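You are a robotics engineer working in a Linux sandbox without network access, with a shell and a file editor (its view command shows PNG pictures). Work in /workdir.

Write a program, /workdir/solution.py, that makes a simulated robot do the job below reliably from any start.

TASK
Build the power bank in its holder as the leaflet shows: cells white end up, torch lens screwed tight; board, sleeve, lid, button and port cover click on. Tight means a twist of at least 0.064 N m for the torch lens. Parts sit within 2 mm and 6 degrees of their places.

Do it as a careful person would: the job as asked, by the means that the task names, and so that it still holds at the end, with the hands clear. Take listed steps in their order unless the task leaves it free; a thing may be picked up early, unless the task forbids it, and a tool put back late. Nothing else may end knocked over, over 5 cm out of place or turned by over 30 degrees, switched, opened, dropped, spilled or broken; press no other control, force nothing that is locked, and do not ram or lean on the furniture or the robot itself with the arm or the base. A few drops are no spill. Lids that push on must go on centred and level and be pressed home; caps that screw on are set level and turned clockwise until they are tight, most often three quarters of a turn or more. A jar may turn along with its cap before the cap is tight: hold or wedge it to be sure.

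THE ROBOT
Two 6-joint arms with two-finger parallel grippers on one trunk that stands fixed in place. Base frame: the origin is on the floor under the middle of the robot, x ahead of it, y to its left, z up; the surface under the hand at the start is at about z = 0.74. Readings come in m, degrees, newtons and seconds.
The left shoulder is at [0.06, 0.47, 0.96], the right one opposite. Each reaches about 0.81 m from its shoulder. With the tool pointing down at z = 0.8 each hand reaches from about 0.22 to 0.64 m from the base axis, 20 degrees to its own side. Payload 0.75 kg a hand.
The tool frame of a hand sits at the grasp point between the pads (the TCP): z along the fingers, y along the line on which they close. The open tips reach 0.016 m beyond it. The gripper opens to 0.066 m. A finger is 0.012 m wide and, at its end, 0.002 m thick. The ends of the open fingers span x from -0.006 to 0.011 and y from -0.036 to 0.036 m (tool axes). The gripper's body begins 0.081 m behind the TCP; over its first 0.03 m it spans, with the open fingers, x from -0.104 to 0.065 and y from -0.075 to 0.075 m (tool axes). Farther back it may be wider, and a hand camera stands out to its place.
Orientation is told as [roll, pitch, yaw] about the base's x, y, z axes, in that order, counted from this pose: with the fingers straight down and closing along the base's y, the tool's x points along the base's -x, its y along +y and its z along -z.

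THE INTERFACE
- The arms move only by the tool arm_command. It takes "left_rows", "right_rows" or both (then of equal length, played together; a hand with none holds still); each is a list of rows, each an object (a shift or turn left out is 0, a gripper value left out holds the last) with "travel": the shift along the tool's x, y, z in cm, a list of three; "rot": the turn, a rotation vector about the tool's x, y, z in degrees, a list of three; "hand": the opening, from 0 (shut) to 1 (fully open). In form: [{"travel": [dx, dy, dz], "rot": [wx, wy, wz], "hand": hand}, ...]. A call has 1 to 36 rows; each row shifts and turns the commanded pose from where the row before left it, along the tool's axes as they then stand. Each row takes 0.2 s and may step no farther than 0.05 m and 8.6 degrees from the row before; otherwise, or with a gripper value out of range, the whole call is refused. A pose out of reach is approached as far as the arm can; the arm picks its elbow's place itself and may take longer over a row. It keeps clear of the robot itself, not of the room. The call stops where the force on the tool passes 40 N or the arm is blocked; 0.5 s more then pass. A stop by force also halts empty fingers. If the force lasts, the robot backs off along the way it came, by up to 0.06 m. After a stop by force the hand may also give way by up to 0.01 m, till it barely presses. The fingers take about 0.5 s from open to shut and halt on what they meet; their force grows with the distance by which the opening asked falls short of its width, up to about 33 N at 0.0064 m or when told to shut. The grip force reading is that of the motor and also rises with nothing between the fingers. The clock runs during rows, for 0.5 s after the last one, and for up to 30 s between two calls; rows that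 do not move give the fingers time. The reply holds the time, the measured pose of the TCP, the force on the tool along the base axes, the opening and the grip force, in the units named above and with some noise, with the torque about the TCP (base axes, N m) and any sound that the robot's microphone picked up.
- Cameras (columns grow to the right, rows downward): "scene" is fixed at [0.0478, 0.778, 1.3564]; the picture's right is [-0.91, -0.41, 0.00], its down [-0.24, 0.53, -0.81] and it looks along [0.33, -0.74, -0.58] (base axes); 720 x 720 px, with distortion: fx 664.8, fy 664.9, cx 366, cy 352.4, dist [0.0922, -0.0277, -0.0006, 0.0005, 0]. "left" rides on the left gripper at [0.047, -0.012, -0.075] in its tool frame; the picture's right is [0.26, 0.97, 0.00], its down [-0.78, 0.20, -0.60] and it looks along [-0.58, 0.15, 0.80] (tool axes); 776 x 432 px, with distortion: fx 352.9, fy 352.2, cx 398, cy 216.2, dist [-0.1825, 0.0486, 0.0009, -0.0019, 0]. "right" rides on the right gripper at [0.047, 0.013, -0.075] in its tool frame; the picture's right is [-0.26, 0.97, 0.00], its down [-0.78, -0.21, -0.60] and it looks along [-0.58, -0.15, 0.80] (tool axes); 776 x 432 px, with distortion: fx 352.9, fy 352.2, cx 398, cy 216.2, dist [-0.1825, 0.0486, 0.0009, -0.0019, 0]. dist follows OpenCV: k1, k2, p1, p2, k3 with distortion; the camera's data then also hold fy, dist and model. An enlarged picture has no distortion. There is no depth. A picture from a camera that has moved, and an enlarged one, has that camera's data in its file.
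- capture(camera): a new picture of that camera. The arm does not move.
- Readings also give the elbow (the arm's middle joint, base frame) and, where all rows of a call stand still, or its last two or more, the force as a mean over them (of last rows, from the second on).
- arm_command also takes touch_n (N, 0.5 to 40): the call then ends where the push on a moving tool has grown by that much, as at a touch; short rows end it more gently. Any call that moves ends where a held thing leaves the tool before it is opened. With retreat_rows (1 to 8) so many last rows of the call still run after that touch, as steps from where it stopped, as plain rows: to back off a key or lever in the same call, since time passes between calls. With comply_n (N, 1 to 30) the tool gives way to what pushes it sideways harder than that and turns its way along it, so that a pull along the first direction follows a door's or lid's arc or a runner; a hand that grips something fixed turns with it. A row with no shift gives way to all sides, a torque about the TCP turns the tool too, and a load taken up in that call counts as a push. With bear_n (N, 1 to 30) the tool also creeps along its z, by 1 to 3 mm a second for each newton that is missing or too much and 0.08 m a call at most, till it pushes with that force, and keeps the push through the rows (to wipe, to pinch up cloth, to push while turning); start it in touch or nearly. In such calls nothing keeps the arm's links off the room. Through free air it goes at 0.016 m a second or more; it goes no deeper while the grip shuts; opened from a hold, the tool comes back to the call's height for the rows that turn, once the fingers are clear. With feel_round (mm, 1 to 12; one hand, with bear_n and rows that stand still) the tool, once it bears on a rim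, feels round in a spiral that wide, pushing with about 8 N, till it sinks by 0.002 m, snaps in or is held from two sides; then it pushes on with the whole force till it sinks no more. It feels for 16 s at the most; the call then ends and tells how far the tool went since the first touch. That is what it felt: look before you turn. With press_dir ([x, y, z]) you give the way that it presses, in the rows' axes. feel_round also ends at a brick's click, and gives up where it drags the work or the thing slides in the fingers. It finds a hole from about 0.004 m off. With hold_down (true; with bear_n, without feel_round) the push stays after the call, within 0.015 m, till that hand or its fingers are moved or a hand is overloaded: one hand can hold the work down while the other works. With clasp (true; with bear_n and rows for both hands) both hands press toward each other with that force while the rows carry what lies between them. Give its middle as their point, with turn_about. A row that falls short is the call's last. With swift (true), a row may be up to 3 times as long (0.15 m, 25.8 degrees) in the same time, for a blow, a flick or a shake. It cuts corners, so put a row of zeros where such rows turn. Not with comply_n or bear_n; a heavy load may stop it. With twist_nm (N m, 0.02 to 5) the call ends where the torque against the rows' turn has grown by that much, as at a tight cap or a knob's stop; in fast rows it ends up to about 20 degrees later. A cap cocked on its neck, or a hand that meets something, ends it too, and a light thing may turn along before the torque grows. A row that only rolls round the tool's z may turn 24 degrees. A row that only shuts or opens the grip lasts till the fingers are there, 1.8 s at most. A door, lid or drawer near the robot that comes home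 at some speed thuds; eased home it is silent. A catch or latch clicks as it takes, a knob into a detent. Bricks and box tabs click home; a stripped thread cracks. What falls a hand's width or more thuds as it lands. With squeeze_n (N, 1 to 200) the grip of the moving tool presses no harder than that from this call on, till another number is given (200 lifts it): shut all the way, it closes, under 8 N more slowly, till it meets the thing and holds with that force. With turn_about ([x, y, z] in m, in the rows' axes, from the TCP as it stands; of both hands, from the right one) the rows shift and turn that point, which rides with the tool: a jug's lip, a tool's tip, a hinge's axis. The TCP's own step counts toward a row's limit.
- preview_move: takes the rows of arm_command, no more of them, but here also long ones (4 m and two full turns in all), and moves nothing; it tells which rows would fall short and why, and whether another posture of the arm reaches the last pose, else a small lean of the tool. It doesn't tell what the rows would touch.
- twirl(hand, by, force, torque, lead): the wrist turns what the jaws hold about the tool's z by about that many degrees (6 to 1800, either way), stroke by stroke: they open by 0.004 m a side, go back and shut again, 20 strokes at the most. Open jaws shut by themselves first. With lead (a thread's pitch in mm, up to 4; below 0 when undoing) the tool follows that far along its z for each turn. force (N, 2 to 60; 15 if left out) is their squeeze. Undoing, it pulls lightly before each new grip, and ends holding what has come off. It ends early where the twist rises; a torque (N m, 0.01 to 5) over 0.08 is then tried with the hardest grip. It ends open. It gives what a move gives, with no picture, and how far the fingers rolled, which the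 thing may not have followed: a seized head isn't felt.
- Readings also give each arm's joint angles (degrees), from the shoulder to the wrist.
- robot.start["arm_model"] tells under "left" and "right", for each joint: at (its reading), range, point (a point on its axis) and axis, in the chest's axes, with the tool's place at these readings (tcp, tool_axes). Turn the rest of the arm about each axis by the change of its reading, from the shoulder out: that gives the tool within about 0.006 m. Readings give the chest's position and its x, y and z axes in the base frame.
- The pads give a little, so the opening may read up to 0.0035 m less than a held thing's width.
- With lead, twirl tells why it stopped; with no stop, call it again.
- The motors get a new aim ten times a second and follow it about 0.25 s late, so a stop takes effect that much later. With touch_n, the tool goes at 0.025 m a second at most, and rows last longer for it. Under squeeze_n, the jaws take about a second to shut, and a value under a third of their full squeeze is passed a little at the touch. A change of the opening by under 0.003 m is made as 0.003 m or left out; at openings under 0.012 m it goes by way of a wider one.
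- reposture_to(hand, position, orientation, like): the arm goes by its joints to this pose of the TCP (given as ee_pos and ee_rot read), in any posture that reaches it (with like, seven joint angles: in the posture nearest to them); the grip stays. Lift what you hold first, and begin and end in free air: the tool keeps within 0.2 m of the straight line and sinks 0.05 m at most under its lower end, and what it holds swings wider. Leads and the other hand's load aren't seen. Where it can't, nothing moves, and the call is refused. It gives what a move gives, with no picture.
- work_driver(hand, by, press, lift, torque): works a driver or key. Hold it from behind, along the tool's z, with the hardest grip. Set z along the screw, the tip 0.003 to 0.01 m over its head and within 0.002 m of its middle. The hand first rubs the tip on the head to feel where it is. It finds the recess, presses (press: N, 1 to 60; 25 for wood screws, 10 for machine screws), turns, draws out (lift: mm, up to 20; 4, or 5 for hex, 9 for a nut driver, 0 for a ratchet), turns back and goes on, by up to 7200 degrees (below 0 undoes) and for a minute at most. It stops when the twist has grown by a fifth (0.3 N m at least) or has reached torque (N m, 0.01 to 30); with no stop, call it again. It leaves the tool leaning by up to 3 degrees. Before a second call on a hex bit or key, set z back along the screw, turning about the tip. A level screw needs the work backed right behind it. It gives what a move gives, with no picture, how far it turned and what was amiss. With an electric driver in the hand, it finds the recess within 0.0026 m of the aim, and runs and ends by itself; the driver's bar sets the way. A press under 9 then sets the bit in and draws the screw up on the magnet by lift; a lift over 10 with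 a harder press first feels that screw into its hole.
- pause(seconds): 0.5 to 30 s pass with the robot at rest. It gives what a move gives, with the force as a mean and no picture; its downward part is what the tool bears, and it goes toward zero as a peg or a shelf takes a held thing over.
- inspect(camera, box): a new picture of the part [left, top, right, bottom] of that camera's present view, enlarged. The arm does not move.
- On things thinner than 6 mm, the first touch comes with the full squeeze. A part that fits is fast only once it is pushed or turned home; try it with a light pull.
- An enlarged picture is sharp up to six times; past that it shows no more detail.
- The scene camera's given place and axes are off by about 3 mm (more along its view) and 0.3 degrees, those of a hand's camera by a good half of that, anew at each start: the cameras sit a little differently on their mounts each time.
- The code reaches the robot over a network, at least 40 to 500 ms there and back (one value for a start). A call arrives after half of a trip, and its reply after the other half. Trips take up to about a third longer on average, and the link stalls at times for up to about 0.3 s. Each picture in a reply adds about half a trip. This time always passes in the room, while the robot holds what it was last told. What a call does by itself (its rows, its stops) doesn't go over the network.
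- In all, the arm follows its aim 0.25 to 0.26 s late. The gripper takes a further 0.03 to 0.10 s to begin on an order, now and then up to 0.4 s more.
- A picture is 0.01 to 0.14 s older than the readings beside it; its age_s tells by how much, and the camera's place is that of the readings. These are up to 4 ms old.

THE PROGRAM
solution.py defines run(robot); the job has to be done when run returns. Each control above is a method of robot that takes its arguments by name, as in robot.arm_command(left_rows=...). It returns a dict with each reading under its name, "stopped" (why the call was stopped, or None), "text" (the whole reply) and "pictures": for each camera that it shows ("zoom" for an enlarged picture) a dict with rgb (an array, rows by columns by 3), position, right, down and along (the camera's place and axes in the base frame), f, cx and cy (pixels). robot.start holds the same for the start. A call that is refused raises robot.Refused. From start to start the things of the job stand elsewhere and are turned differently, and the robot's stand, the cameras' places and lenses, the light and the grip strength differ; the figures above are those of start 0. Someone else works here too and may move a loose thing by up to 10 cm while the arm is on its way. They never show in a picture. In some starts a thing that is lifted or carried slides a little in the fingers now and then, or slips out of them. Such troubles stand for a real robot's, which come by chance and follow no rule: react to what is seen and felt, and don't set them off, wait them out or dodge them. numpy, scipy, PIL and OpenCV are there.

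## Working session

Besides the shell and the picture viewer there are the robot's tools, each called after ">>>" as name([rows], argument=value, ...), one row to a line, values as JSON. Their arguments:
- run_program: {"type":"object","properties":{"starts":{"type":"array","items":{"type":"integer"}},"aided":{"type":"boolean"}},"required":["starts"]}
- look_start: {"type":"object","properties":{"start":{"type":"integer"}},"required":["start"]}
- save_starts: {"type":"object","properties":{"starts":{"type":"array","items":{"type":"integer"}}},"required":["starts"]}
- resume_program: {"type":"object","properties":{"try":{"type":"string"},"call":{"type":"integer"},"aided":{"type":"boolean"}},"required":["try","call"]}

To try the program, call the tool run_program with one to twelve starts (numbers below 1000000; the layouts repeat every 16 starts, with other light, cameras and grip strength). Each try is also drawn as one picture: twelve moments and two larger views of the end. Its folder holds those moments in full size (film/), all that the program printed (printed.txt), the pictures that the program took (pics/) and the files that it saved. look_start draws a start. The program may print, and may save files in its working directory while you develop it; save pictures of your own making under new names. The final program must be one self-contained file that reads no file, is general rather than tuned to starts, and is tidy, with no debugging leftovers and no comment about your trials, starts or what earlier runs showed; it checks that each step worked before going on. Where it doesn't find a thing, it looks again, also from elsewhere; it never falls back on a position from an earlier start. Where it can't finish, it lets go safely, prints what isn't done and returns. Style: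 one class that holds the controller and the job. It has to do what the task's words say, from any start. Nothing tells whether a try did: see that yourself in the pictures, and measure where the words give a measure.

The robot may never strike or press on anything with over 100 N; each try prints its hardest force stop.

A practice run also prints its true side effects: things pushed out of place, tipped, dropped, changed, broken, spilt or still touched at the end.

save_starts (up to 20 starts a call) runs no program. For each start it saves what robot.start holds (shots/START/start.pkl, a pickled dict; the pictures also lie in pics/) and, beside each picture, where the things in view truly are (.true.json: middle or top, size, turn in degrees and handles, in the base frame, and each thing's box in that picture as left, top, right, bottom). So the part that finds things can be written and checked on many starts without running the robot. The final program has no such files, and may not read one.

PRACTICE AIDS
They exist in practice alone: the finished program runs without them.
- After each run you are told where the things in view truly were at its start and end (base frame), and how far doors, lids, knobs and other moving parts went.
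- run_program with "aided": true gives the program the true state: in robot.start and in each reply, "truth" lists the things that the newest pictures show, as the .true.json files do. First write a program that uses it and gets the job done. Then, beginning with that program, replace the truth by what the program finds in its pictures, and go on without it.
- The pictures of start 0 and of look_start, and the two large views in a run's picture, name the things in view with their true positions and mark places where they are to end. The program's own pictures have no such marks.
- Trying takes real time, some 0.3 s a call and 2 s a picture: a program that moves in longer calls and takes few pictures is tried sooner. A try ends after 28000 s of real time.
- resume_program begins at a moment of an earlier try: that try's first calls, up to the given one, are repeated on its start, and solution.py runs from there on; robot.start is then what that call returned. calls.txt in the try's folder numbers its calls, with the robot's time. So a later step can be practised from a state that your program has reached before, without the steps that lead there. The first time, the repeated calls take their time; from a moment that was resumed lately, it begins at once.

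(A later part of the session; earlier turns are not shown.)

```bash
cd /workdir; sed -n 1,350p src/g_job.py
```

```text
    # ------------------------------------------------------------ planning

    def gaps(self, T, opening, solids):
        """How far the fingers and the gripper's body stay from the solids and the table, as shares of what they need."""
        fingers, body = apply(T, finger_points(opening)), apply(T, BODY_POINTS)
        return np.array([min(clearance(fingers, solids), fingers[:, 2].min() - TABLE + 0.005) / 0.0015,
                         min(clearance(body, solids), body[:, 2].min() - TABLE) / 0.006])

    def stance_cost(self, arm, T, opening, solids, rise):
        """What it costs to stand at T and rise from there; infinite where the arm can't or would touch something."""
        q = joints_for(arm.shoulder, T)
        if wrist_of(T)[0] < 0.2 or abs(q[3]) > 75 * DEG or not 12 * DEG < q[4] < 118 * DEG or abs(q[5]) > 167 * DEG:
            return np.inf
        spare = min(self.spare(arm, T), self.spare(arm, shifted(T, rise * UP)))
        if spare < SPARE or (gaps := self.gaps(T, opening, solids)).min() < 1:
            return np.inf
        return reach_cost(spare) + np.sum(3 / gaps ** 2) + 0.1 * q[5] ** 2 + (T[2, 1] / 0.2) ** 2

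    def obstacles(self, near, *leave_out):
        return self.solids(leave_out, near[:3, 3], 0.22) + self.fixtures

    def stances(self, arm, part, task=None, ignore=()):
        """For each grip, the cost and pose of the best stance where a task lets go of the part, or else where it stands."""
        where, rise = part.pose, 0.02
        if task:
            where, rise = shifted(self.canted(task), max(task.leave, 0) * UP), task.top + 0.008 - max(task.leave, 0)
        solids = self.obstacles(where, part, *ignore)
        found = [(np.inf, None)] * len(grips_of(part.kind))
        for roll in (0.0,) if task or KINDS[part.kind].turns == ROUND else (0.0, ROLL, -ROLL):
            extra = ROLL_COST * abs(roll) / ROLL
            for k, (grip, holds) in enumerate(zip(grips_of(part.kind), holds_of(part.kind, roll))):
                if found[k][0] > extra and (grip.precise or not (task and task.base)):
                    tools = where @ holds
                    for T in tools[(spare_reach(arm.shoulder, wrist_of(tools)) > 0) & upright_enough(tools[:, 2])]:
                        found[k] = min(found[k], (extra + self.stance_cost(arm, T, grip.opening, solids, rise), T), key=lambda s: s[0])
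        return found

    def best_carry(self, arm, part, task, starts, ends):
        """The cheapest grip with which one arm takes the part from the one set of stances to the other."""
        grips = grips_of(part.kind)
        tried = [carry.grip for carry in self.failures if carry.arm is arm]
        costs = [grip.cost + start[0] + end[0] + sum(2 * (other is grip) + (abs(other.lean - grip.lean) < 10 * DEG) for other in tried)
                 for grip, start, end in zip(grips, starts, ends)]
        best = int(np.argmin(costs))
        return Record(cost=costs[best], arm=arm, part=part, task=task, grip=grips[best], pick=starts[best][1], place=ends[best][1])

    def free_spots(self, part):
        """The poses in which a part could be put on the bare table, in the middle of the bench; a fallen one also halfway up."""
        (length, width, _), turns = KINDS[part.kind].size, KINDS[part.kind].turns
        room = 10 * (turns == ROUND)
        spots = self.free_places(part, length + room, width + room, np.arange(0, 360 / turns, 15))
        return spots + [spot for tilt in halfway(part) for spot in self.turned_spots(part, tilt)]

    def turned_spots(self, part, tilt):
        length, width, _ = np.ptp(apply(tilt, hull_points(part.kind)), axis=0) / MM
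        length = max(length, KINDS[part.kind].size[0])
        return [spot @ tilt for spot in self.free_places(part, length + 10, max(width, 40), np.arange(0, 360, 30))]

    def free_places(self, part, length, width, yaws):
        front = self.all_of("holder")[0].pose[0, 3] - 0.21
        rim = raised(oblong(length + 16, width + 16, -0.8, step=8)[0], 0) * MM
        area = np.vstack([rim * share for share in (1, 0.65, 0.3)])
        spots = np.array([flat_pose(x, y, TABLE, yaw * DEG)
                          for x in front + np.arange(0.03, 0.3, 0.02) for y in np.arange(-0.34, 0.41, 0.02) for yaw in yaws])
        cells = np.round((np.einsum("sij,pj->spi", spots[:, :2, :3], area) + spots[:, None, :2, 3] - PLAN[0, 0]) / PLAN_STEP).astype(int)
        return [spot for spot in spots[self.bare[cells[..., 0], cells[..., 1]].all(1)]
                if clearance(apply(spot, area) + 0.005 * UP, self.solids([part], spot[:3, 3], 0.09) + self.fixtures) > 0.002]

    def reach_costs(self, kind, spots):
        """For each arm, spot and grip, about what it costs to hold a part there."""
        holds, spots = holds_of(kind), np.reshape(spots, (-1, 4, 4))
        wrists = np.einsum("sij,gtj->sgti", spots[:, :3, :3], wrist_of(holds)) + spots[:, None, None, :3, 3]
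        usable = upright_enough(np.einsum("sj,gtjk->sgtk", spots[:, 2, :3], holds[..., :3, :3])) & (wrists[..., 0] > 0.2)
        for corner in BODY_CORNERS:
            usable &= np.einsum("sj,gtj->sgt", spots[:, 2], holds @ corner) > TABLE + 0.006
        return [reach_cost(np.where(usable, spare_reach(arm.shoulder, wrists), 0).max(-1) - 0.005) + [grip.cost for grip in grips_of(kind)]
                for arm in self.arms]

    def relay(self, part, starts, spots, ends=None, limit=np.inf, ignore=()):
        """The first half of the cheapest way by one of these spots, with the cost of the whole; None if it passes the limit."""
        if not spots:
            return None
        best, reach, spots = None, self.reach_costs(part.kind, spots), np.array(spots)
        ends = ends or [[(0.0, None)] * len(starts[0])] * 2
        first, second = (np.array([(r + [cost for cost, _ in each]).min(1) for r, each in zip(reach, stances)]) for stances in (starts, ends))
        hopes = first.min(0) + second.min(0) + RELAY_COST
        for tried in range(40):
            index = hopes.argmin()
            if hopes[index] + 1 >= limit or (best and tried >= 10):
                break
            giver, taker = first[:, index].argmin(), second[:, index].argmin()
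            tips = np.isclose(tilt_of(spots[index]), TIPPED)
            task = changed(RECIPES["tip" if tips else "table"], base=None, offset=spots[index], tips=tips)
            there = {k: self.stances(self.arms[k], part, task, ignore) for k in {giver, taker}}
            carry = self.best_carry(self.arms[giver], part, task, starts[giver], there[giver])
            carry.then = self.best_carry(self.arms[taker], part, task, there[taker], ends[taker])
            carry.cost += RELAY_COST + carry.then.cost
            if carry.cost < limit:
                best, limit = carry, carry.cost
            alike = (spots[:, :3, :3] * spots[index, :3, :3]).sum((1, 2)) > 2.8
            hopes[alike & (np.linalg.norm(spots[:, :2, 3] - spots[index, :2, 3], axis=1) < 0.03)] = np.inf
        return best

    def cheapest(self, part, task, ignore=()):
        """The best first carry toward a part's place, direct or by a stop on the table."""
        starts = [self.stances(arm, part, None, ignore) for arm in self.arms]
        ends = [self.stances(arm, part, task, ignore) for arm in self.arms]
        direct = min((self.best_carry(arm, part, task, *pair) for arm, *pair in zip(self.arms, starts, ends)), key=lambda c: c.cost)
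        direct.then = direct
        if direct.cost < RELAY_COST + 1:
            return direct
        spots = self.free_spots(part)
        carry = self.relay(part, starts, spots, ends, direct.cost, ignore) or direct
        if carry.cost == np.inf and fallen(part):
            return self.righting(part, starts, spots, ignore) or direct
        return carry

    def righting(self, part, starts, spots, ignore):
        """A carry that brings a fallen part nearer to upright, or else turns it round as it lies so that this can be done."""
        anywhere = [[(0.0 if grip.precise else np.inf, None) for grip in grips_of(part.kind)]] * 2
        if carry := self.relay(part, starts, spots, anywhere, np.inf, ignore):
            return carry
        onward = [[(cost, None) for cost in costs.min(0, initial=np.inf)] for costs in self.reach_costs(part.kind, spots)]
        rest = max(rests_of(part.kind), key=lambda T: max((T @ turn)[2, :3] @ part.pose[2, :3] for turn in symmetries(part.kind)))
        return self.relay(part, starts, self.turned_spots(part, rest), onward, np.inf, ignore)

    def plan(self, part, task):
        """The next carry that helps a part to its place: of the part itself, or of one that stands in its way; None if there is none."""
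        carries = [self.cheapest(part, changed(task, cant=cant * DEG)) for cant in task.cants]
        carry = carries[np.argmin([each.cost + 0.6 * cant for each, cant in zip(carries, task.cants)])]
        if carry.cost < np.inf:
            return carry
        loose = [thing for thing in self.things if thing.kind not in ("holder", "rack") and not thing.built and thing is not part]
        wish = self.cheapest(part, task, loose)
        if wish.cost < np.inf:
            needs = [(T, each.grip.opening) for T, each in ((wish.pick, wish), (wish.then.place, wish.then)) if T is not None]
            keep_clear = np.vstack([apply(T, np.vstack([finger_points(opening), BODY_POINTS])) for T, opening in needs])
            gaps = [min(self.gaps(T, opening, placed_solids(thing)).min() for T, opening in needs) for thing in loose]
            for thing in [loose[k] for k in np.argsort(gaps) if gaps[k] < 1]:
                spots = [spot for spot in self.free_spots(thing)
                         if np.linalg.norm(spot[:2, 3] - keep_clear[:, :2], axis=1).min() > KINDS[thing.kind].size[0] * MM / 2 + 0.03]
                if carry := self.relay(thing, [self.stances(arm, thing) for arm in self.arms], spots):
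                    return carry
        return None

    def early_fetch(self):
        """A carry that brings out a part which the finished stack would hem in; None if there is no such part."""
        holder, fixtures = self.all_of("holder")[0], self.fixtures
        stack = placed_solids(Record(shape=[block(114, 51, 0, 96)], pose=holder.pose))
        for part in self.things:
            if part.kind in LATE_PARTS and np.linalg.norm((part.pose - holder.pose)[:2, 3]) < 0.14:
                now = [self.stances(arm, part) for arm in self.arms]
                self.fixtures = fixtures + stack
                later = [self.stances(arm, part) for arm in self.arms]
                first, second = (min(cost + grip.cost for each in stances for (cost, _), grip in zip(each, grips_of(part.kind)))
                                 for stances in (now, later))
                carry = self.relay(part, now, self.free_spots(part)) if second > first + RELAY_COST else None
                self.fixtures = fixtures
                if carry:
                    return carry
        return None

    # ------------------------------------------------------------ picking

    def attach(self, arm, part, grip):
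        """Enters a part in the map as held: the fingers have set it square and midway between them."""
        tool = self.tool(arm)
        meant = inverse(tool) @ likest(part.kind, part.pose, grip.pose, tool)
        square, pad = rotation(np.cross(meant[:3, 1], (0, 1, 0))), apply(meant, grip.pad)
        part.in_hand = pose(square, pad * (1, 0, 1) - square @ pad) @ inverse(tool) @ part.pose
        arm.held, arm.grip, arm.shaken = part, grip, True
        self.forget(part.slot, self.play(arm, 0.7, 0.4, 0.8, 1))

    def jostle(self, arm, task):
        """Allows for a touch having moved the held part in the fingers, and what is built."""
        if arm.held and arm.held.kind not in SMALL_PARTS:
            self.loosen(arm.held, self.play(arm, 0.2, 0.05, 0.5, 0.15))
            arm.shaken = True
        for thing in self.things:
            if thing.built and thing.kind != "tray":
                self.loosen(thing, task.jostle ** 2 * spread_of((1, 1, 0.2), 0.7))

    def detach(self, arm):
        part = arm.held
        part.in_hand = arm.held = None
        self.forget(part.slot, DROPS[0])
        return part

    def approach(self, arm, goal, opening=None):
        """Goes to a pose by way of a look from above it; goal gives that pose as the map has it."""
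        self.make_room(arm)
        room = TABLE + 0.085 - apply(goal(), self.outline_points(arm, FULL_OPENING))[:, 2].min()
        self.travel(arm, self.in_reach(arm, shifted(goal(), max(room, 0) * UP)), opening)
        self.look(arm)
        if room > 0.01:
            self.slide(arm, goal())
            self.look(arm)

    def confirm(self, arm, thing):
        """Makes sure that the last picture showed a thing, looking again from a little higher if it didn't."""
        if not (thing.seen and thing.seen.good):
            self.rise(arm, 0.02)
            self.look(arm)
        if not (thing.seen and thing.seen.good):
            raise RuntimeError(f"the {thing.kind} isn't where it should be")

    def rehearse(self, carry):
        """Looks at a part's place with the empty hand, as the part will hide it."""
        solids = self.obstacles(carry.place)
        for back in np.arange(0.01, 0.1, 0.005):
            T = shifted(carry.place, back * (UP - carry.place[:3, 2]) / 2)
            if self.gaps(T, FULL_OPENING, solids)[0] > 7:
                break
        hold = inverse(self.goal(carry.task)) @ T
        self.approach(carry.arm, lambda: self.goal(carry.task) @ hold, FULL_OPENING)

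    def grasp(self, arm, part, grip, goal, **options):
        """Shuts the fingers on a part at a pose of the tool."""
        slack = (1.7, grip.leeway, 1.3, 1.8)
        if not self.steer(arm, goal, slack, tries=12) and np.abs(self.miss(arm, goal, TIP_MIDDLE) / slack_scale(slack)).max() > 3:
            raise RuntimeError(f"the fingers don't get round the {part.kind}")
        self.set_fingers(arm, 0, **options)
        arm.width = self.reply[arm.name + "_width"]
        if not (-0.003 if grip.precise else -0.005) < arm.width + 0.0012 - grip.width < 0.003:
            self.set_fingers(arm, grip.opening, squeeze_n=200)
            self.empty_grasps += 1
            raise RuntimeError(f"the fingers missed the {part.kind}")
        self.empty_grasps = 0
        self.attach(arm, part, grip)

    def pick(self, carry):
        arm, part = carry.arm, carry.part
        hold = inverse(part.pose) @ carry.pick

        def above(height):
            T = shifted(likest(part.kind, part.pose, hold, carry.pick), -min(self.empty_grasps, 2) * 1.2 * MM * UP)
            too_low = TABLE - 0.3 * MM - apply(T, finger_points(carry.grip.opening))[:, 2].min()
            return shifted(T, (height + max(too_low, 0)) * UP)

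        self.approach(arm, lambda: above(0.035), carry.grip.opening)
        self.confirm(arm, part)
        self.slide(arm, above(0.006))
        self.look(arm)
        self.grasp(arm, part, carry.grip, above(0))
        if not self.on_seat(part, carry.task):
            self.rise(arm, 0.035)
        self.look(arm)
        self.confirm(arm, part)

    # ------------------------------------------------------------ placing

    def goal(self, task):
        """The pose at which a task's part is to end: level over its base, or as given on the table."""
        if not task.base:
            return task.offset
        entry = task.base.pose @ shifted(task.offset, task.entry * UP)
        return flat_pose(*(entry[:3, 3] - task.entry * UP), yaw_of(entry))

    def canted(self, task):
        """A task's goal, tilted about the edge that is next to the robot."""
        return nudged(self.goal(task), np.array([0, 0, 0.022 * np.sin(task.cant), 0, -task.cant, 0]))

    def within(self, part, task, slack):
        """Whether a part stands at its goal within the slack."""
        miss = difference(part.pose, likest(part.kind, self.goal(task), np.eye(4), part.pose))
        return np.abs(miss / slack_scale(slack)).max() < 1

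    def on_seat(self, part, task):
        """Whether a part that snaps on stands where it only has to be worked home."""
        return self.threaded(part, task) or (task.force and self.within(part, task, ON_SEAT))

    def threaded(self, part, task):
        """Whether a part stands round the one that it has to pass, which it would drag along if it were pulled off."""
        return task and task.over and self.within(part, task, (8, task.top / MM - 3, 10, 10))

    def above(self, carry, height):
        """The tool's pose that holds the part so high over its goal."""
        return likest(carry.part.kind, shifted(self.canted(carry.task), height * UP), inverse(carry.part.in_hand), carry.place)

    def height(self, carry):
        """How far the part stands above its goal."""
        return carry.part.pose[2, 3] - self.canted(carry.task)[2, 3]

    def hover(self, carry, height):
        """Takes a look with the held part at a height above its goal."""
        self.slide(carry.arm, self.above(carry, height), 0.006)
        self.look(carry.arm)

    def land(self, carry, height, attempt=0, depth=0.004):
        """Sets the held part down on what it meets at a height above its goal, farther round with each attempt; gives its miss."""
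        arm, point = carry.arm, carry.part.in_hand[:3, 3]
        goal = shifted(self.above(carry, height), rot_z(2.4 * attempt)[:, 0] * 0.4 * MM * np.sqrt(max(attempt - 2, 0)))
        self.tap(arm, goal, point, depth)
        self.jostle(arm, carry.task)
        return self.miss(arm, goal, point) * LEVEL

    def lower(self, carry, line, to):
        """Lowers the held part, harder where it sticks, till the tool is so high above a pose; tells whether it got there."""
        arm, point, stalls = carry.arm, carry.part.in_hand[:3, 3], 0
        while (height := self.height(carry)) > to + 0.002 and stalls < 3:
            goal = shifted(line, max(height - 0.006, to - 0.002) * UP)
            self.slide(arm, goal, 0.003, lead=2.5 * stalls * self.strain(arm, point))
            self.jostle(arm, carry.task)
            if self.height(carry) > height - 0.002:
                stalls += 1
            elif stalls:
                stalls -= 1
            else:
                self.correct(arm, self.miss(arm, goal, point), point)
        return stalls < 3

    def enter(self, carry, rim, depth):
        """Works the held part past a rim and on down to a depth, both as heights above its goal."""
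        landings, sunk = [rim], False
        for attempt in range(36):
            if sunk or attempt % 3 == 0:
                self.hover(carry, rim + 0.006)
            level = np.clip(np.median(landings), rim - 0.003, rim)
            miss = self.land(carry, level, attempt)
            landings.append(self.height(carry))
            sunk, trim = landings[-1] < level - SUNK, carry.arm.trim
            if sunk and self.lower(carry, shifted(self.tool(carry.arm), -landings[-1] * UP), depth):
                return
            carry.arm.trim = trim
            self.correct(carry.arm, miss, carry.part.in_hand[:3, 3])
        raise RuntimeError(f"the {carry.part.kind} doesn't go in")

    def centre(self, carry, height):
        """Sets the held part down again and again till it stands right over its goal."""
        for attempt in range(30):
            if attempt % 6 == 0:
                self.hover(carry, height + 0.006)
            miss = self.land(carry, height)
            if np.abs(miss / slack_scale(carry.task.slack)).max() < 1 + attempt / 20:
                return
            self.correct(carry.arm, miss, carry.part.in_hand[:3, 3])
        raise RuntimeError(f"the {carry.part.kind} can't be centred")

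    def engage(self, carry, beside, inside):
        """Sets the held part down again and again till it is in a close fit, and pushes it home if it snaps."""
        arm, task, pushed = carry.arm, carry.task, True
        mark, highest = carry.part.in_hand[:3, 3], -np.inf
        for attempt in range(16 if task.over else 36):
            if pushed or attempt % 4 == 0:
                self.hover(carry, beside + 0.006)
            point, gate = carry.part.in_hand[:3, 3], (beside + inside) / 2 + min(attempt, 14) * 0.1 * MM
            miss = self.land(carry, beside, max(attempt - 4, 0), 0.006)
            off = np.abs(miss / slack_scale(task.slack)).max()
            highest = max(highest, apply(self.reading(arm), mark)[2])
            pushed = centred = off < 1.2 + 0.05 * attempt
```

```bash
cd /workdir; sed -n 350,677p src/g_job.py
```

```text
            pushed = centred = off < 1.2 + 0.05 * attempt
            if centred and self.height(carry) > gate:
                self.push(arm, task, 9, point)
            sunk = apply(self.reading(arm), mark)[2] < highest - 0.55 * (beside - inside) and self.height(carry) < beside - MM
            if (centred and self.height(carry) < gate) or (sunk and off < 3.5):
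                pushed, highest = True, -np.inf
                self.push(arm, task, task.force, point, 0.0025)
                if not task.force or self.height(carry) < inside + (0.5 + 0.1 * attempt) * MM:
                    return
            if self.snapped:
                return
            self.correct(arm, miss, point)
        raise RuntimeError(f"the {carry.part.kind} doesn't go on")

    def push(self, arm, task, force, point, travel=0.02):
        """Presses straight down on a point, harder step by step, till something snaps in or the point slides away."""
        q, start, strain = self.joints(arm), apply(self.tool(arm), point), self.strain(arm, point)
        for level in np.arange(force % 6 + 6, force + 1, 6):
            drive = np.clip(2 * level * strain / looseness(arm.shoulder, q)[1], -1, 1) * (1 - SHOULDER / 2)
            if (self.snapped or self.send(arm, [self.aim_for(arm, q + level * strain, drive)] * 3)
                    or np.linalg.norm((way := apply(self.tool(arm), point) - start)[:2]) > 0.003 or -way[2] > travel):
                break
        self.send(arm, [self.aim_for(arm, self.joints(arm) + 3 * strain)] * 2)
        self.jostle(arm, task)

    def bring_down(self, carry):
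        """Carries the held part over its goal, and down round the part that it has to pass."""
        task, first = carry.task, carry
        if task.over:
            guide = self.all_of(task.over)[0]
            offset = pose(None, (self.goal(task) - guide.pose)[2, 3] * UP)
            first = changed(carry, task=changed(task, base=guide, offset=offset, entry=task.top))
            self.watched.append(guide)
        self.approach(carry.arm, lambda: self.above(first, task.top + 0.015))
        if task.base:
            self.confirm(carry.arm, carry.part)
        if task.over:
            self.steer(carry.arm, self.above(first, task.top + 0.005), (1, 2, 0.8, 0.8), carry.part.in_hand[:3, 3])
            self.enter(first, task.top, task.top - 0.008)
            self.lower(carry, self.above(carry, 0), task.rim + 0.005)

    def place(self, carry):
        """Brings the held part to its goal and lets go of it."""
        arm, part, task = carry.arm, carry.part, carry.task
        if not self.on_seat(part, task):
            self.bring_down(carry)
        if task.rim and self.height(carry) > task.rim - 0.005:
            self.enter(carry, task.rim, task.leave if task.seat is None else task.seat[0] + 0.005)
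        if task.seat is not None and task.seat[0] > task.seat[1]:
            self.engage(carry, *task.seat)
        elif task.seat is not None:
            self.centre(carry, task.seat[0])
        elif not task.rim:
            self.hover(carry, task.leave + 0.004)
            self.steer(arm, self.above(carry, task.leave), task.slack, part.in_hand[:3, 3], 20)
        self.release(arm, task, 0.03)
        if task.tips:
            self.remove(part)
            self.search(part.kind, [flat_pose(*task.offset[:2, 3], TABLE, yaw_of(task.offset))])
        else:
            self.look(arm)
            self.confirm(arm, part)

    def release(self, arm, task, rise):
        """Lets go and rises; the map then has the part at its goal, about as surely as what it stands on."""
        self.set_fingers(arm, arm.grip.opening - 0.002, squeeze_n=200)
        part = self.detach(arm)
        part.pose = self.goal(task)
        self.forget(part.slot, LET_GO)
        if task.base:
            self.tie(part, task.base, LET_GO)
        self.rise(arm, rise)

    # ------------------------------------------------------------ finishing off

    def touch(self, part, spot):
        """Sets shut fingertips down on a spot of a part; gives the arm, and the point of its tool that touches."""
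        solids = self.obstacles(part.pose, part)

        def point(R):
            return TIP_MIDDLE - (TIP_HALF_WIDTH * np.clip(R[2, 0] / 0.1, -1, 1), 0, 0)

        def above(R, height):
            return pose(R, apply(part.pose, spot) + height * UP - R @ point(R))

        options = [(self.stance_cost(arm, above(R, 0.002), 0, solids, 0.02) + (lean / 16) ** 2, arm, R) for arm in self.arms
                   for lean in LEANS for R in [rot_z(yaw * DEG) @ DOWN @ rot_y(lean * DEG) for yaw in range(0, 360, 15)]]
        cost, arm, R = min(options, key=lambda option: option[0])
        if cost == np.inf:
            raise RuntimeError(f"no hand can touch the {part.kind}")
        self.approach(arm, lambda: above(R, 0.025), 0.03)
        self.slide(arm, above(R, 0.01), 0.006, opening=0)
        self.steer(arm, above(R, 0.005), (1, 1.5, 2, 3), point(R))
        self.tap(arm, above(R, 0), point(R), depth=0.004)
        return arm, point(R)

    def look_again(self, arm, part):
        """Lifts the fingertips off a part and sees where that now stands."""
        self.rise(arm, 0.03)
        self.set_fingers(arm, 0.05)
        self.loosen(part, spread_of((1.5, 1.5, 3), (3, 3, 1.5)))
        self.look(arm)
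        self.confirm(arm, part)

    def press(self, part, task):
        """Presses a part home with the shut fingers."""
        arm, point = self.touch(part, task.spot)
        self.push(arm, task, task.force, point)
        self.look_again(arm, part)

    def drag(self, part, spot, by):
        """Draws a part along under the shut fingers."""
        arm, _ = self.touch(part, spot)
        self.slide(arm, shifted(self.tool(arm), by - 0.005 * UP), 0.002)
        self.look_again(arm, part)

    def coax(self, part, task):
        """Draws a plate off the rim on which it has caught, by the spot that is farthest from its place."""
        goal = likest(part.kind, self.goal(task), np.eye(4), part.pose)
        spots = grid_points((0, -32, 32), (0, -9, 9), KINDS[part.kind].size[2])
        misses = apply(goal, spots) - apply(part.pose, spots)
        worst = np.argmax(np.linalg.norm(misses, axis=1) - 0.03 * np.linalg.norm(spots, axis=1))
        downhill = part.pose[:3, 2] * (1, 1, 0)
        self.drag(part, spots[worst], misses[worst] * (1.5, 1.5, 0) + 0.006 * downhill / max(np.linalg.norm(downhill), 0.05))

    def best_stroke(self, part):
        """The arm, the grip and the pose to begin at, for the longest stroke that turns a round part."""
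        solids = self.obstacles(part.pose, part)
        strokes = []
        for arm in self.arms:
            for grip, holds in zip(grips_of(part.kind), holds_of(part.kind)):
                tools = flat_pose(*part.pose[:3, 3]) @ holds[::-1]
                costs = np.array([self.stance_cost(arm, T, grip.opening, solids, 0.008) for T in tools])
                for first, T in enumerate(tools):
                    worst = np.maximum.accumulate(np.roll(costs, -first)[:9])
                    strokes.append((min(worst[1:] + grip.cost - np.arange(8) * 1.5), arm, grip, T))
        return min(strokes, key=lambda stroke: stroke[0])[1:]

    def stroke(self, arm, task):
        """Turns the held part clockwise as far as the arm can; gives the angle, and whether the twist ended it."""
        part, start, axis = arm.held, self.tool(arm), self.goal(task)[:3, 3]
        solids = self.obstacles(part.pose, part)
        centred = likest(part.kind, flat_pose(*axis[:2], part.pose[2, 3]), inverse(part.in_hand), start)
        path = []
        for angle in np.arange(1, 25) * -5 * DEG:
            T = pose(None, axis) @ flat_pose(0, 0, 0, angle) @ pose(None, -axis) @ centred
            if path and self.stance_cost(arm, shifted(T, 0.003 * UP), arm.grip.opening, solids, 0.005) == np.inf:
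                break
            path.append(shifted(T, -0.002 * UP))
        stopped = self.follow(arm, path, twist_nm=TWIST)
        return -difference(self.tool(arm), start)[5], stopped

    def screw(self, part, task):
        """Turns a part on its neck, stroke by stroke, till the twist stops two strokes in a row; tells whether it did."""
        arm, grip, start = self.best_stroke(part)
        hold = inverse(flat_pose(*part.pose[:3, 3])) @ start

        def above(height):
            goal = self.goal(task)[:3, 3]
            return flat_pose(*goal[:2], goal[2] + np.clip(part.pose[2, 3] - goal[2], 0, task.seat[1]) + height) @ hold

        self.approach(arm, lambda: above(0.02), grip.opening)
        turned, stops = 0.0, 0
        for _ in range(40):
            self.grasp(arm, part, grip, above(0), squeeze_n=SCREW_SQUEEZE * max(1, turned / (900 * DEG)))
            angle, stopped = self.stroke(arm, task)
            self.release(arm, task, 0.02)
            turned, stops = turned + angle, stops + 1 if stopped else 0
            if stops >= 2 and angle < 30 * DEG:
                return True
            self.follow(arm, self.way(arm, self.tool(arm), above(0.02)), grip.opening)
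            self.look(arm)
            if turned > 1600 * DEG or not self.within(part, task, ON_SEAT):
                break
        return False

    def secure(self, part, task):
        """Finishes off a part if it stands at its place; tells whether it is now as it should be."""
        if part.kind == "lens":
            return self.within(part, task, ON_SEAT) and self.screw(part, task)
        if task.force:
            for _ in range(2):
                if not self.snapped and task.spot is not None and self.on_seat(part, task):
                    self.press(part, task)
            return self.snapped and self.within(part, task, NEAR)
        for _ in range(6):
            if part.kind == "blue" and self.within(part, task, NEAR) and not self.within(part, task, HOME):
                self.coax(part, task)
        return self.within(part, task, CELL_HOME if part.kind == "cell" else HOME)

    # ------------------------------------------------------------ the job

    def free_hands(self, task=None):
        """Puts down what a hand still holds, on the table if it comes away freely, and lifts both hands clear."""
        for arm in self.arms:
            try:
                if (part := arm.held) and not self.threaded(part, task):
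                    self.rise(arm, max(TABLE + 0.115 - part.pose[2, 3], 0.01), 0.006)
                    starts = [[(0.0 if other is arm and grip is arm.grip else np.inf, None) for grip in grips_of(part.kind)] for other in self.arms]
                    if carry := self.relay(part, starts, self.free_spots(part)):
                        self.place(carry)
            except RuntimeError as trouble:
                print(f"While putting it aside: {trouble}.")
            if arm.held:
                self.slide(arm, shifted(self.tool(arm), self.settled(arm.held)[:3, 3] - arm.held.pose[:3, 3]), 0.006, opening=0)
                self.set_fingers(arm, arm.grip.opening, squeeze_n=200)
                self.detach(arm)
            if self.tool(arm)[2, 3] < TABLE + 0.15:
                self.rise(arm, 0.035)

    def settled(self, part):
        """Where a part would come to rest if it sank straight down."""
        points, solids, drop = apply(part.pose, hull_points(part.kind)), self.solids([part]), 0.0
        while points[:, 2].min() - drop > TABLE + MM and clearance(points - drop * UP, solids) > -0.5 * MM:
            drop += MM
        return shifted(part.pose, -drop * UP)

    def loose_parts(self, kind, task):
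        """The parts of a kind that are still to be fitted, the nearest first and those that have fallen beside the holder last."""
        while all(thing.built for thing in self.all_of(kind)):
            self.search(kind)
        goal = self.goal(task)[:3, 3]

        def order(thing):
            distance = np.linalg.norm((middle_of(kind, thing.pose) - goal)[:2])
            return fallen(thing) and distance > 0.07, distance

        return sorted((thing for thing in self.all_of(kind) if not thing.built), key=order)

    def at_goal(self, part, task, distance=0.016):
        return part.kind == task.kind and np.linalg.norm((part.pose - self.goal(task))[:2, 3]) < distance

    def guesses(self, part, task):
        """Where a part that has got out of hand may have come to rest."""
        goal = self.goal(task)
        if not self.at_goal(part, task, 0.03):
            return [self.settled(part)]
        return [shifted(goal, 0.002 * UP), self.settled(part), shifted(goal, task.entry * UP)]

    def install(self, kind, base, at):
        """Takes one step after another, by where the map has the part, till that is in its place; gives the part."""
        task = changed(RECIPES[kind], kind=kind, base=self.all_of(base)[0], offset=pose(None, np.array(at) * MM))
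        self.snapped, self.failures, troubles = False, [], 0
        for _ in range(24):
            parts = self.loose_parts(kind, task)
            part, carry = parts[0], None
            try:
                self.watched = [part, task.base]
                if self.secure(part, task):
                    part.built = True
                    return part
                if self.at_goal(part, task):
                    parts = [part]
                carry = (kind == "deep" and self.early_fetch()) or next(filter(None, (self.plan(each, task) for each in parts)), None)
                if not carry:
                    raise RuntimeError(f"no hand can bring the {kind} to its place")
                part = carry.part
                self.watched = [part, task.base]
                if carry.task.base and (kind, carry.arm.name) not in self.rehearsed:
                    self.rehearse(carry)
                    self.rehearsed.add((kind, carry.arm.name))
                else:
                    self.pick(carry)
                    self.snapped = False
                    self.place(carry)
            except (RuntimeError, self.robot.Refused) as trouble:
                print(f"Trying again: {trouble}.")
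                self.failures += [carry] if carry else []
                self.free_hands(task)
                if (troubles := troubles + 1) > 7:
                    break
                self.remove(part)
                self.search(part.kind, self.guesses(part, task))
        raise LookupError(f"the {kind} couldn't be fitted")

    def absent_cells(self):
        """Looks at the cells in their frame from all round; drops from the map and gives those that aren't there."""
        cells = self.watched = self.all_of("cell")
        for cell in cells:
            self.loosen(cell, spread_of(1, 1))
        views = self.look_round(middle_of("deep", self.all_of("deep")[0].pose) + 0.04 * UP)
        for view in views:
            self.place_view(view)
        absent = [cell for cell in cells if sum(self.vote(view, cell, self.examine(view, cell)) for view in views) < 0]
        for cell in absent:
            self.remove(cell)
        return absent

    def take_stock(self):
        """Maps the bench, with the holder's length along the robot's -y and the tray as a thing that has some play in it."""
        self.survey(SIGNS)
        if self.missing("holder"):
            self.search("holder")
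        holder = self.all_of("holder")[0]
        holder.pose, holder.shape = holder.pose @ flat_pose(0, 0, 0, np.pi * (holder.pose[1, 0] > 0)), BARE_HOLDER
        tray = self.add_thing("tray", holder.pose, 0)
        tray.built = True
        self.tie(tray, holder, spread_of((0.5, 0.5, 0.05), (0.05, 0.05, 0.3)))

    def build(self):
        steps, checks = list(STEPS), 0
        try:
            self.take_stock()
            while steps:
                self.install(*steps[0]).step = steps[0]
                self.cover_up(steps.pop(0)[0])
                if steps and steps[0][0] == "shallow":
                    steps[:0] = [cell.step for cell in self.absent_cells()]
                    if (checks := checks + 1) > 4:
                        raise LookupError("the cells don't stay in their frame")
            print("The power bank is built.")
        except (LookupError, RuntimeError, self.robot.Refused) as trouble:
            print(f"Giving up: {trouble}. Not fitted: {', '.join(step[0] for step in steps)}.")
            self.free_hands()
        for arm in self.arms:
            self.park(arm)

    def cover_up(self, kind):
        """Drops from the map what the part that has just been fitted hides or makes hard to tell."""
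        if kind == "sleeve":
            self.things = [thing for thing in self.things if not thing.built or thing.kind == "sleeve"]
        for below in self.things:
            if below.kind in {"deep": ("tray",), "shallow": ("deep", "cell"), "lid": ("sleeve",)}.get(kind, ()):
                below.shape = [piece for piece in below.shape if piece.kind == "solid"]


def run(robot):
    Builder(robot).build()
```

```bash
cd /workdir; cat src/d_parts.py
```

```text
# ---------------------------------------------------------------- the parts

LEANS = tuple(range(-48, 49, 8))


def grip_site(width, tip, low, top, slides=(0,), at=(0, 0), turn=0.0, cost=0.0, room=9, precise=True, leeway=2, leans=LEANS,
              flipped=False):
    """Where a part can be held, in mm and degrees.

    tip is the fingertips' height, low the lowest that a leaning tip may come, top that of the faces held, slides are shifts
    along them, room is how much wider the fingers open, leeway is how far off they may be in height, a site that isn't
    precise serves only to fetch the part, and one that is flipped is told for the part lying upside down.
    """
    return Record(width=width * MM, tip=tip * MM, low=low * MM, top=top * MM, slides=np.array(slides) * MM, at=np.array(at) * MM,
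                  turn=turn * DEG, cost=cost, room=room * MM, precise=precise, leeway=leeway, leans=np.array(leans) * DEG,
                  flipped=flipped)


def underside_site(length, width, height):
    slides = (0,) if length == width else np.linspace(-1, 1, 5) * (length / 2 - 6)
    return grip_site(width, max(height - 10, 0), max(height - 14, -1), height, slides, precise=False, leans=range(-46, 47, 23), flipped=True)


ROUND = 24
LONG = (0, -15, 15, -30, 30, -42, 42)
END_ON = range(16, 41, 8)
SIDEWAYS = (-120, -105, -90, -75, 75, 90, 105, 120)
KINDS = {
    "holder": Record(size=(160, 91, 17.5), turns=2, sites=[]),
    "tray": Record(size=(114, 51, 17.5), turns=2, sites=[]),
    "rack": Record(size=(184, 76, 17), turns=2, sites=[]),
    "blue": Record(size=(106, 43, 2), turns=2, sites=[grip_site(43, -0.8, -4, 1.3, LONG + (-47, 47), leeway=0.8)]),
    "deep": Record(size=(107, 44, 24), turns=2, sites=[grip_site(44, 14, 10, 24, LONG + (-47, 47))]),
    "cell": Record(size=(18, 18, 65), turns=ROUND, sites=[
        grip_site(18, 55, 46, 65, leans=[lean for lean in range(-64, 65, 8) if lean not in END_ON]),
        grip_site(18, 55, 46, 65, cost=8, leans=END_ON), grip_site(18, 55, 46, 65, cost=1, precise=False, leans=END_ON),
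        grip_site(18, 36, 0, 65, cost=-8, precise=False, leans=SIDEWAYS)]),
    "shallow": Record(size=(107, 44, 11), turns=2, sites=[grip_site(44, 4, 1.5, 11, LONG)]),
    "red": Record(size=(100, 38, 10), turns=2, sites=[
        grip_site(11.5, 4.5, 3, 10, (0, -5, 5), leeway=1), grip_site(23.5, 4.5, 3, 10, turn=90, cost=0.5, leeway=1)]),
    "board": Record(size=(96, 38, 14), turns=1, sites=[
        grip_site(38, 2.5, 1.2, 5.7, LONG, leeway=1), grip_site(20, 8, 6.8, 14, at=(35, 0), turn=90, cost=5, room=7, precise=False, leeway=1),
        *[grip_site(14, 7, 6.3, 10, at=(-38, 0), turn=turn, cost=7, precise=False, leeway=1) for turn in (30, 60, 90, 120, 150)]]),
    "sleeve": Record(size=(114, 51, 82), turns=2, sites=[
        grip_site(51.3, 70, 61, 82, LONG),
        *[grip_site(1.6, 70, 61, 82, (0, -10, 10), (56.2, 0), 90, 6, 14, False, flipped=flipped) for flipped in (False, True)]]),
    "lid": Record(size=(114, 51, 22), turns=1, sites=[grip_site(51.3, 9, 6, 16, LONG)]),
    "lens": Record(size=(27, 27, 12), turns=ROUND, sites=[
        grip_site(27, 5, 3.5, 12, leeway=1.2), grip_site(27, 6, 0, 12, cost=-8, precise=False, leans=SIDEWAYS)]),
    "button": Record(size=(13, 13, 9), turns=ROUND, sites=[
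        grip_site(12.8, 5, 4.2, 9, room=7, leeway=0.8), grip_site(12.8, 4.5, -1, 9, cost=-8, precise=False, leans=SIDEWAYS)]),
    "cover": Record(size=(28, 20, 8), turns=2, sites=[grip_site(20.2, 5.2, 4.5, 8.3, leeway=0.8), grip_site(28, 5.2, 4.5, 8.3, turn=90, cost=0.3, leeway=0.8)]),
}
WOBBLE = {"blue": 2, "board": 1.2, "cell": 1}
SMALL_PARTS = ("lens", "cover", "button")
TIPPED = 69 * DEG
SIDE_RESTS = {"sleeve": [rot_x(np.pi / 2), rot_y(np.pi / 2)], "lens": [rot_y(np.pi / 2)], "button": [rot_y(np.pi / 2)],
              "cover": [rot_x(TIPPED), rot_y(TIPPED)]}
FINGER_FACE = np.array([(x * (TIP_HALF_WIDTH + 0.29 * back), 0, -back) for x in np.linspace(-1, 1, 21) for back in np.arange(0, 0.0085, 0.0005)])


@cache
def grips_of(kind):
    """The ways to hold a part: the tool's pose in the part's axes, the point between the pads that bears it, its width and a cost."""
    grips = []
    for site in KINDS[kind].sites + [underside_site(*KINDS[kind].size)] * (kind != "cell"):
        frame = inverse(resting(kind, rot_x(np.pi * site.flipped)))
        for side in (0, np.pi) if KINDS[kind].turns == 1 or site.at.any() else (0,):
            for lean in site.leans:
                R = rot_z(site.turn + side) @ DOWN @ rot_y(lean)
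                height = max(site.tip, site.low + TIP_HALF_WIDTH * abs(np.sin(lean)))
                face = FINGER_FACE @ R.T + height * UP
                touching = face[face[:, 2] < site.top].mean(0)
                for slide in site.slides:
                    middle = np.r_[site.at + slide * rot_z(site.turn)[:2, 0], touching[2]]
                    tool = pose(R, middle - touching + height * UP - R @ TIP_MIDDLE)
                    grips.append(Record(pose=frame @ tool, pad=apply(inverse(tool), middle), width=site.width, opening=site.width + site.room,
                                        lean=lean, precise=site.precise, leeway=site.leeway,
                                        cost=site.cost + (abs(lean - 5 * DEG) / (24 * DEG)) ** 2 + (slide / 0.025) ** 2))
    return grips


@cache
def holds_of(kind, roll=0.0):
    """The tool's poses for each grip, by the part's symmetries; roll tilts the line on which the fingers close."""
    holds = []
    for grip in grips_of(kind):
        middle, R = apply(grip.pose, grip.pad), rotation(roll * np.cross(UP, grip.pose[:3, 1]))
        rolled = pose(R, middle - R @ middle - grip.width * abs(roll) / 4 * UP) @ grip.pose
        holds.append([turn @ rolled for turn in symmetries(kind)])
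    return np.array(holds)


def symmetries(kind):
    return [flat_pose(0, 0, 0, 2 * np.pi * k / KINDS[kind].turns) for k in range(KINDS[kind].turns)]


def likest(kind, where, hold, like):
    """The pose of a hold on a part, in the symmetric way that is most like a given pose."""
    best = min((where @ turn @ hold for turn in symmetries(kind)), key=lambda T: np.linalg.norm(difference(T, like)[3:]))
    if KINDS[kind].turns == ROUND:
        best = where @ flat_pose(0, 0, 0, difference(like, best)[3:] @ where[:3, 2]) @ inverse(where) @ best
    return best


def middle_of(kind, where):
    return apply(where, (0, 0, KINDS[kind].size[2] * MM / 2))


def resting(kind, R):
    """The pose of a part that is turned by R and stands centred on the origin."""
    length, width, height = KINDS[kind].size
    box = grid_points((-length / 2, length / 2), (-width / 2, width / 2), (0, height)) @ R.T
    return pose(R, -np.r_[box.mean(0)[:2], box[:, 2].min()])


def rests_of(kind):
    """The ways in which a part may lie on the table, upright first."""
    return [resting(kind, R) for R in [np.eye(3), rot_x(np.pi)] + SIDE_RESTS.get(kind, [])]


def halfway(part):
    """The poses on the way to upright: a thick part that has fallen over on its end, a flat one tipped over its balance."""
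    length, _, height = np.array(KINDS[part.kind].size) * MM
    if height > 0.4 * length:
        return [resting(part.kind, rot_y(np.pi / 2))] if tilt_of(part.pose) > 30 * DEG else []
    tipped = pose(rot_y(TIPPED), (length / 2, 0, 0.012)) @ pose(None, (-length / 2, 0, 0))
    return [tipped, tipped @ flat_pose(0, 0, 0, np.pi)][:3 - KINDS[part.kind].turns] if tilt_of(part.pose) > 120 * DEG else []


def fallen(thing):
    return tilt_of(thing.pose) > 10 * DEG


def hull_points(kind):
    length, width, height = KINDS[kind].size
    if KINDS[kind].turns == ROUND:
        ring = circles(width, count=8)[0]
    else:
        ring = oblong(length, width, -0.8, step=13)[0]
    return np.vstack([raised(ring, z) for z in np.linspace(0, height, 2 + int(height // 25))]) * MM


TRUNK = (np.array([(1.0, 0, 0), UP]), np.array([0.176, 0.86]))


def fixtures_round(holder):
    """The leaflet that leans behind the holder and the wall behind that, as solids."""
    facing = flat_pose(*holder[:3, 3], wrap(yaw_of(holder) + np.pi / 2, np.pi))
    leaflet = Record(kind="solid", normals=np.array([rot_y(30 * DEG) @ (-1, 0, 0), (0, 1, 0), (0, -1, 0), UP]),
                     offsets=np.array([-0.114 * np.cos(30 * DEG), 0.218, 0.218, 0.27]))
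    wall = Record(kind="solid", normals=np.array([[-1.0, 0, 0]]), offsets=np.array([-0.31]))
    return placed_solids(Record(shape=[leaflet, wall], pose=facing))


def recipe(slack, rim=None, seat=None, leave=0.0, force=0, spot=None, cants=(0,), over=None, jostle=0.25):
    """How a part is set in its place, by heights above that place in mm.

    slack is how well it has to be lined up (mm level, mm up, degrees of tilt and of turn), rim is where it has to find
    an opening, seat holds the heights at which it stands beside and in a close fit, and leave is where it is let go.
    force snaps it home, if need be pressing on spot, cants are the tilts toward the robot at which it still goes in,
    over holds a part that it has to pass first, with the height of that, and jostle is how far a touch moves what is built.
    """
    entry = max(rim or 0, *(seat or (0,)), leave) * MM
    return Record(slack=slack, rim=rim and rim * MM, seat=seat and np.array(seat) * MM, leave=leave * MM, entry=entry,
                  top=over[1] * MM if over else entry, over=over and over[0], force=force, spot=spot and np.array(spot) * MM,
                  cants=cants, cant=0.0, jostle=jostle, tips=False)


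RECIPES = {
    "table": recipe((3, 2, 1.5, 4), seat=(0, 0), jostle=0),
    "tip": recipe((4, 3, 2, 5), jostle=0),
    "blue": recipe((0.4, 1.5, 0.8, 0.3), leave=13, cants=(0, 4, 8)),
    "deep": recipe((0.35, 1, 0.6, 0.25), rim=7, cants=(0, 4, 7)),
    "cell": recipe((0.5, 1.2, 1, 10), rim=23.5, leave=12),
    "shallow": recipe((0.45, 1, 0.6, 0.3), rim=7.5, leave=-2),
    "red": recipe((0.5, 1, 0.8, 0.5), seat=(1, 1)),
    "board": recipe((0.5, 1, 0.8, 0.6), seat=(4.1, 0.8), force=32, spot=(4, 0, 11)),
    "sleeve": recipe((0.6, 1.2, 0.6, 0.5), rim=22, seat=(5.7, 1.5), force=32, over=("shallow", 65.5), jostle=1),
    "lid": recipe((0.6, 1, 0.6, 0.5), seat=(4.2, 1.2), force=32, spot=(5, 0, 16)),
    "lens": recipe((0.6, 1, 1, 10), seat=(6.8, 3.8)),
    "cover": recipe((0.5, 1, 1, 1.2), seat=(5.2, 1.5), leave=2.5, force=26, spot=(0, 0, 8.3)),
    "button": recipe((0.5, 1, 1, 10), seat=(4, 1.2), leave=2, force=26, spot=(0, 0, 9)),
}

# The leaflet's steps: each part, what it is set on, and where on that (mm).
STEPS = ([("blue", "tray", (0, 0, 9)), ("deep", "tray", (0, 0, 10.2))]
         + [("cell", "deep", (x, y, 0.5)) for x, y in sorted(HOLES, key=lambda p: (-p[1], -p[0]))]
         + [("shallow", "deep", (0, 0, 57.2)), ("red", "shallow", (0, 0, 9)), ("board", "red", (0, 0, 5.7)),
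            ("sleeve", "holder", (0, 0, 12)), ("lid", "sleeve", (0, 0, 76)),
            ("lens", "lid", (-38, 0, 16)), ("cover", "lid", (35, 0, 10.8)), ("button", "lid", (-12, 0, 12))])
LATE_PARTS = [kind for kind, _, _ in STEPS[12:]]
```

```bash
cd /workdir; ls runs | tail -20; grep -n -i -B8 -A25 "row 1 steps" runs/034_start97/printed.txt | cut -c1-220 | head -80; tail -12 runs/034_start97/calls.txt | cut -c1-260
```

```text
032_start104
032_start105
032_start106
032_start107
032_start96
032_start97
032_start98
032_start99
033_start101
033_start102
033_start96
033_start97
033_start98
033_start99
034_start100
034_start101
034_start103
034_start96
034_start97
034_start98
282 564.1 s arm_command
283 565.7 s arm_command
284 566.0 s capture
285 567.4 s reposture_to
286 573.8 s arm_command
287 574.1 s capture
288 575.5 s reposture_to
289 581.4 s arm_command
290 581.6 s capture
291 582.9 s reposture_to
292 586.8 s arm_command
293 587.1 s capture
```

```bash
cd /workdir; cat src/a_geom.py
```

```text
"""Builds the power bank in its holder, steering both arms by what their cameras see."""
import re
from contextlib import suppress
from functools import cache
from types import SimpleNamespace as Record

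import cv2
import numpy as np
from scipy.ndimage import map_coordinates, uniform_filter

MM = 0.001
DEG = np.pi / 180
HANDS = ("left", "right")
DOWN = np.diag([-1.0, 1.0, -1.0])
UP = np.array([0.0, 0.0, 1.0])


def changed(record, **fields):
    return Record(**vars(record) | fields)


# ---------------------------------------------------------------- poses

def rotation(vector):
    return cv2.Rodrigues(np.asarray(vector, float))[0]


def rotation_vector(R):
    half = 0.5 * np.array([R[2, 1] - R[1, 2], R[0, 2] - R[2, 0], R[1, 0] - R[0, 1]])
    sine, cosine = np.linalg.norm(half), (np.trace(R) - 1) / 2
    if sine < 1e-6:
        return half if cosine > 0 else cv2.Rodrigues(np.ascontiguousarray(R))[0].ravel()
    return half * np.arctan2(sine, cosine) / sine


def rot_x(a):
    c, s = np.cos(a), np.sin(a)
    return np.array([[1, 0, 0], [0, c, -s], [0, s, c]])


def rot_y(a):
    c, s = np.cos(a), np.sin(a)
    return np.array([[c, 0, s], [0, 1, 0], [-s, 0, c]])


def rot_z(a):
    c, s = np.cos(a), np.sin(a)
    return np.array([[c, -s, 0], [s, c, 0], [0, 0, 1]])


def pose(R=None, p=(0, 0, 0)):
    T = np.eye(4)
    if R is not None:
        T[:3, :3] = R
    T[:3, 3] = p
    return T


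def flat_pose(x, y, z, yaw=0.0):
    return pose(rot_z(yaw), (x, y, z))


def inverse(T):
    return pose(T[:3, :3].T, -T[:3, :3].T @ T[:3, 3])


def apply(T, points):
    return np.asarray(points) @ T[:3, :3].T + T[:3, 3]


def shifted(T, by):
    return pose(T[:3, :3], T[:3, 3] + by)


def nudged(T, twist):
    """T shifted by twist[:3] and turned about its own origin by twist[3:], both in the outer axes."""
    return pose(rotation(twist[3:]) @ T[:3, :3], T[:3, 3] + twist[:3])


def difference(A, B):
    """The twist that nudges B to A."""
    return np.r_[A[:3, 3] - B[:3, 3], rotation_vector(A[:3, :3] @ B[:3, :3].T)]


def lever(origin, point):
    """Turns a twist about one point into the same motion told about another."""
    L = np.eye(6)
    L[:3, 3:] = -skew(point - origin)
    return L


def turned_axes(T):
    """Turns a twist in T's axes into one in the outer axes."""
    return np.kron(np.eye(2), T[:3, :3])


def spread_of(shift, turn):
    """The covariance of a twist from its standard deviations in mm and degrees."""
    return np.diag(np.r_[np.broadcast_to(shift, 3) * MM, np.broadcast_to(turn, 3) * DEG] ** 2)


def yaw_of(T):
    return np.arctan2(T[1, 0], T[0, 0])


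def tilt_of(T):
    return np.arccos(np.clip(T[2, 2], -1, 1))


def wrap(angle, period=2 * np.pi):
    return (angle + period / 2) % period - period / 2


def unit(v):
    v = np.asarray(v, float)
    return v / np.maximum(np.linalg.norm(v, axis=-1, keepdims=True), 1e-12)


def skew(v):
    return np.array([[0, -v[2], v[1]], [v[2], 0, -v[0]], [-v[1], v[0], 0]])


def orthonormal(R):
    u, _, vt = np.linalg.svd(R)
    return u @ vt


def between(A, B, step, turn):
    """Poses on the straight way from A to B, A left out."""
    d = difference(B, A)
    n = int(max(1, np.ceil(np.linalg.norm(d[:3]) / step), np.ceil(np.linalg.norm(d[3:]) / turn)))
    return [nudged(A, d * k / n) for k in range(1, n + 1)]


# ---------------------------------------------------------------- kinematics

UPPER_ARM = np.array([0.05955, 0.0, 0.30])
FOREARM = 0.30
WRIST = 0.19974
LONGEST = 0.603
JOINT_LOW = np.array([-175, -104, 2, -175, -105, -175]) * DEG
JOINT_HIGH = np.array([175, 70, 178, 175, 126, 175]) * DEG


def forward(shoulder, q):
    """The tool's pose, and the axis of each joint with a point on it."""
    R1 = rot_z(q[0])
    R2 = R1 @ rot_y(q[1])
    R3 = R2 @ rot_y(q[2])
    R4 = R3 @ rot_z(q[3])
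    R5 = R4 @ rot_y(q[4])
    elbow = shoulder + R2 @ UPPER_ARM
    wrist = elbow + FOREARM * R3[:, 2]
    axes = np.array([UP, R1[:, 1], R1[:, 1], R3[:, 2], R4[:, 1], R5[:, 2]])
    points = np.array([shoulder, shoulder, elbow, wrist, wrist, wrist])
    return pose(R5 @ rot_z(q[5]), wrist + WRIST * R5[:, 2]), axes, points


def jacobian(shoulder, q, at=None):
    """How a point that rides with the tool (the TCP if none is given) shifts and turns with each joint."""
    T, axes, points = forward(shoulder, q)
    return np.vstack([np.cross(axes, (T[:3, 3] if at is None else at) - points).T, axes.T])


def spare_reach(shoulder, wrist):
    """How much farther out the wrist could go at its height before the elbow is straight or the shoulder at its stop."""
    w = wrist - shoulder
    out, _, up = rot_y(JOINT_HIGH[1] - 0.7 * DEG) @ UPPER_ARM
    straight = np.sqrt(np.maximum(LONGEST ** 2 - w[..., 2] ** 2, 0.01))
    stopped = out + np.sqrt(np.maximum(FOREARM ** 2 - np.minimum(w[..., 2] - up, 0) ** 2, 0))
    return np.minimum(straight, stopped) - np.hypot(w[..., 0], w[..., 1])


def wrist_of(T):
    return T[..., :3, 3] - WRIST * T[..., :3, 2]


def drawn_in(shoulder, T, spare=0.0):
    """T shifted level toward the shoulder till so much reach is to spare."""
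    return shifted(T, unit((wrist_of(T) - shoulder) * (1, 1, 0)) * min(spare_reach(shoulder, wrist_of(T)) - spare, 0))


def joints_for(shoulder, T):
    """The elbow-up joint angles for a tool pose; for one out of reach, those of the stretched arm."""
    w = wrist_of(T) - shoulder
    upper, offset = np.linalg.norm(UPPER_ARM), np.arctan2(UPPER_ARM[0], UPPER_ARM[2])
    bend = np.arccos(np.clip((w @ w - upper ** 2 - FOREARM ** 2) / (2 * upper * FOREARM), -1, 1))
    lean = np.arctan2(np.hypot(w[0], w[1]), w[2]) - np.arctan2(FOREARM * np.sin(bend), upper + FOREARM * np.cos(bend))
    waist = np.arctan2(w[1], w[0])
    R = (rot_z(waist) @ rot_y(lean + bend)).T @ T[:3, :3]
    return np.array([waist, lean - offset, bend + offset, np.arctan2(R[1, 2], R[0, 2]),
                     np.arccos(np.clip(R[2, 2], -1, 1)), np.arctan2(R[2, 1], -R[2, 0])])


def read_pose(reply, hand):
    roll, pitch, yaw = np.array(reply[hand + "_ee_rot"]) * DEG
    return pose(rot_z(yaw) @ rot_y(pitch) @ rot_x(roll) @ DOWN, reply[hand + "_ee_pos"])


def read_angles(T):
    """A tool's orientation as the robot tells it."""
    R = T[:3, :3] @ DOWN
    return (np.array([np.arctan2(R[2, 1], R[2, 2]), -np.arcsin(R[2, 0]), yaw_of(R)]) / DEG).tolist()


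def camera_pose(picture):
    return pose(orthonormal(np.array([picture["right"], picture["down"], picture["along"]], float).T), picture["position"])
```

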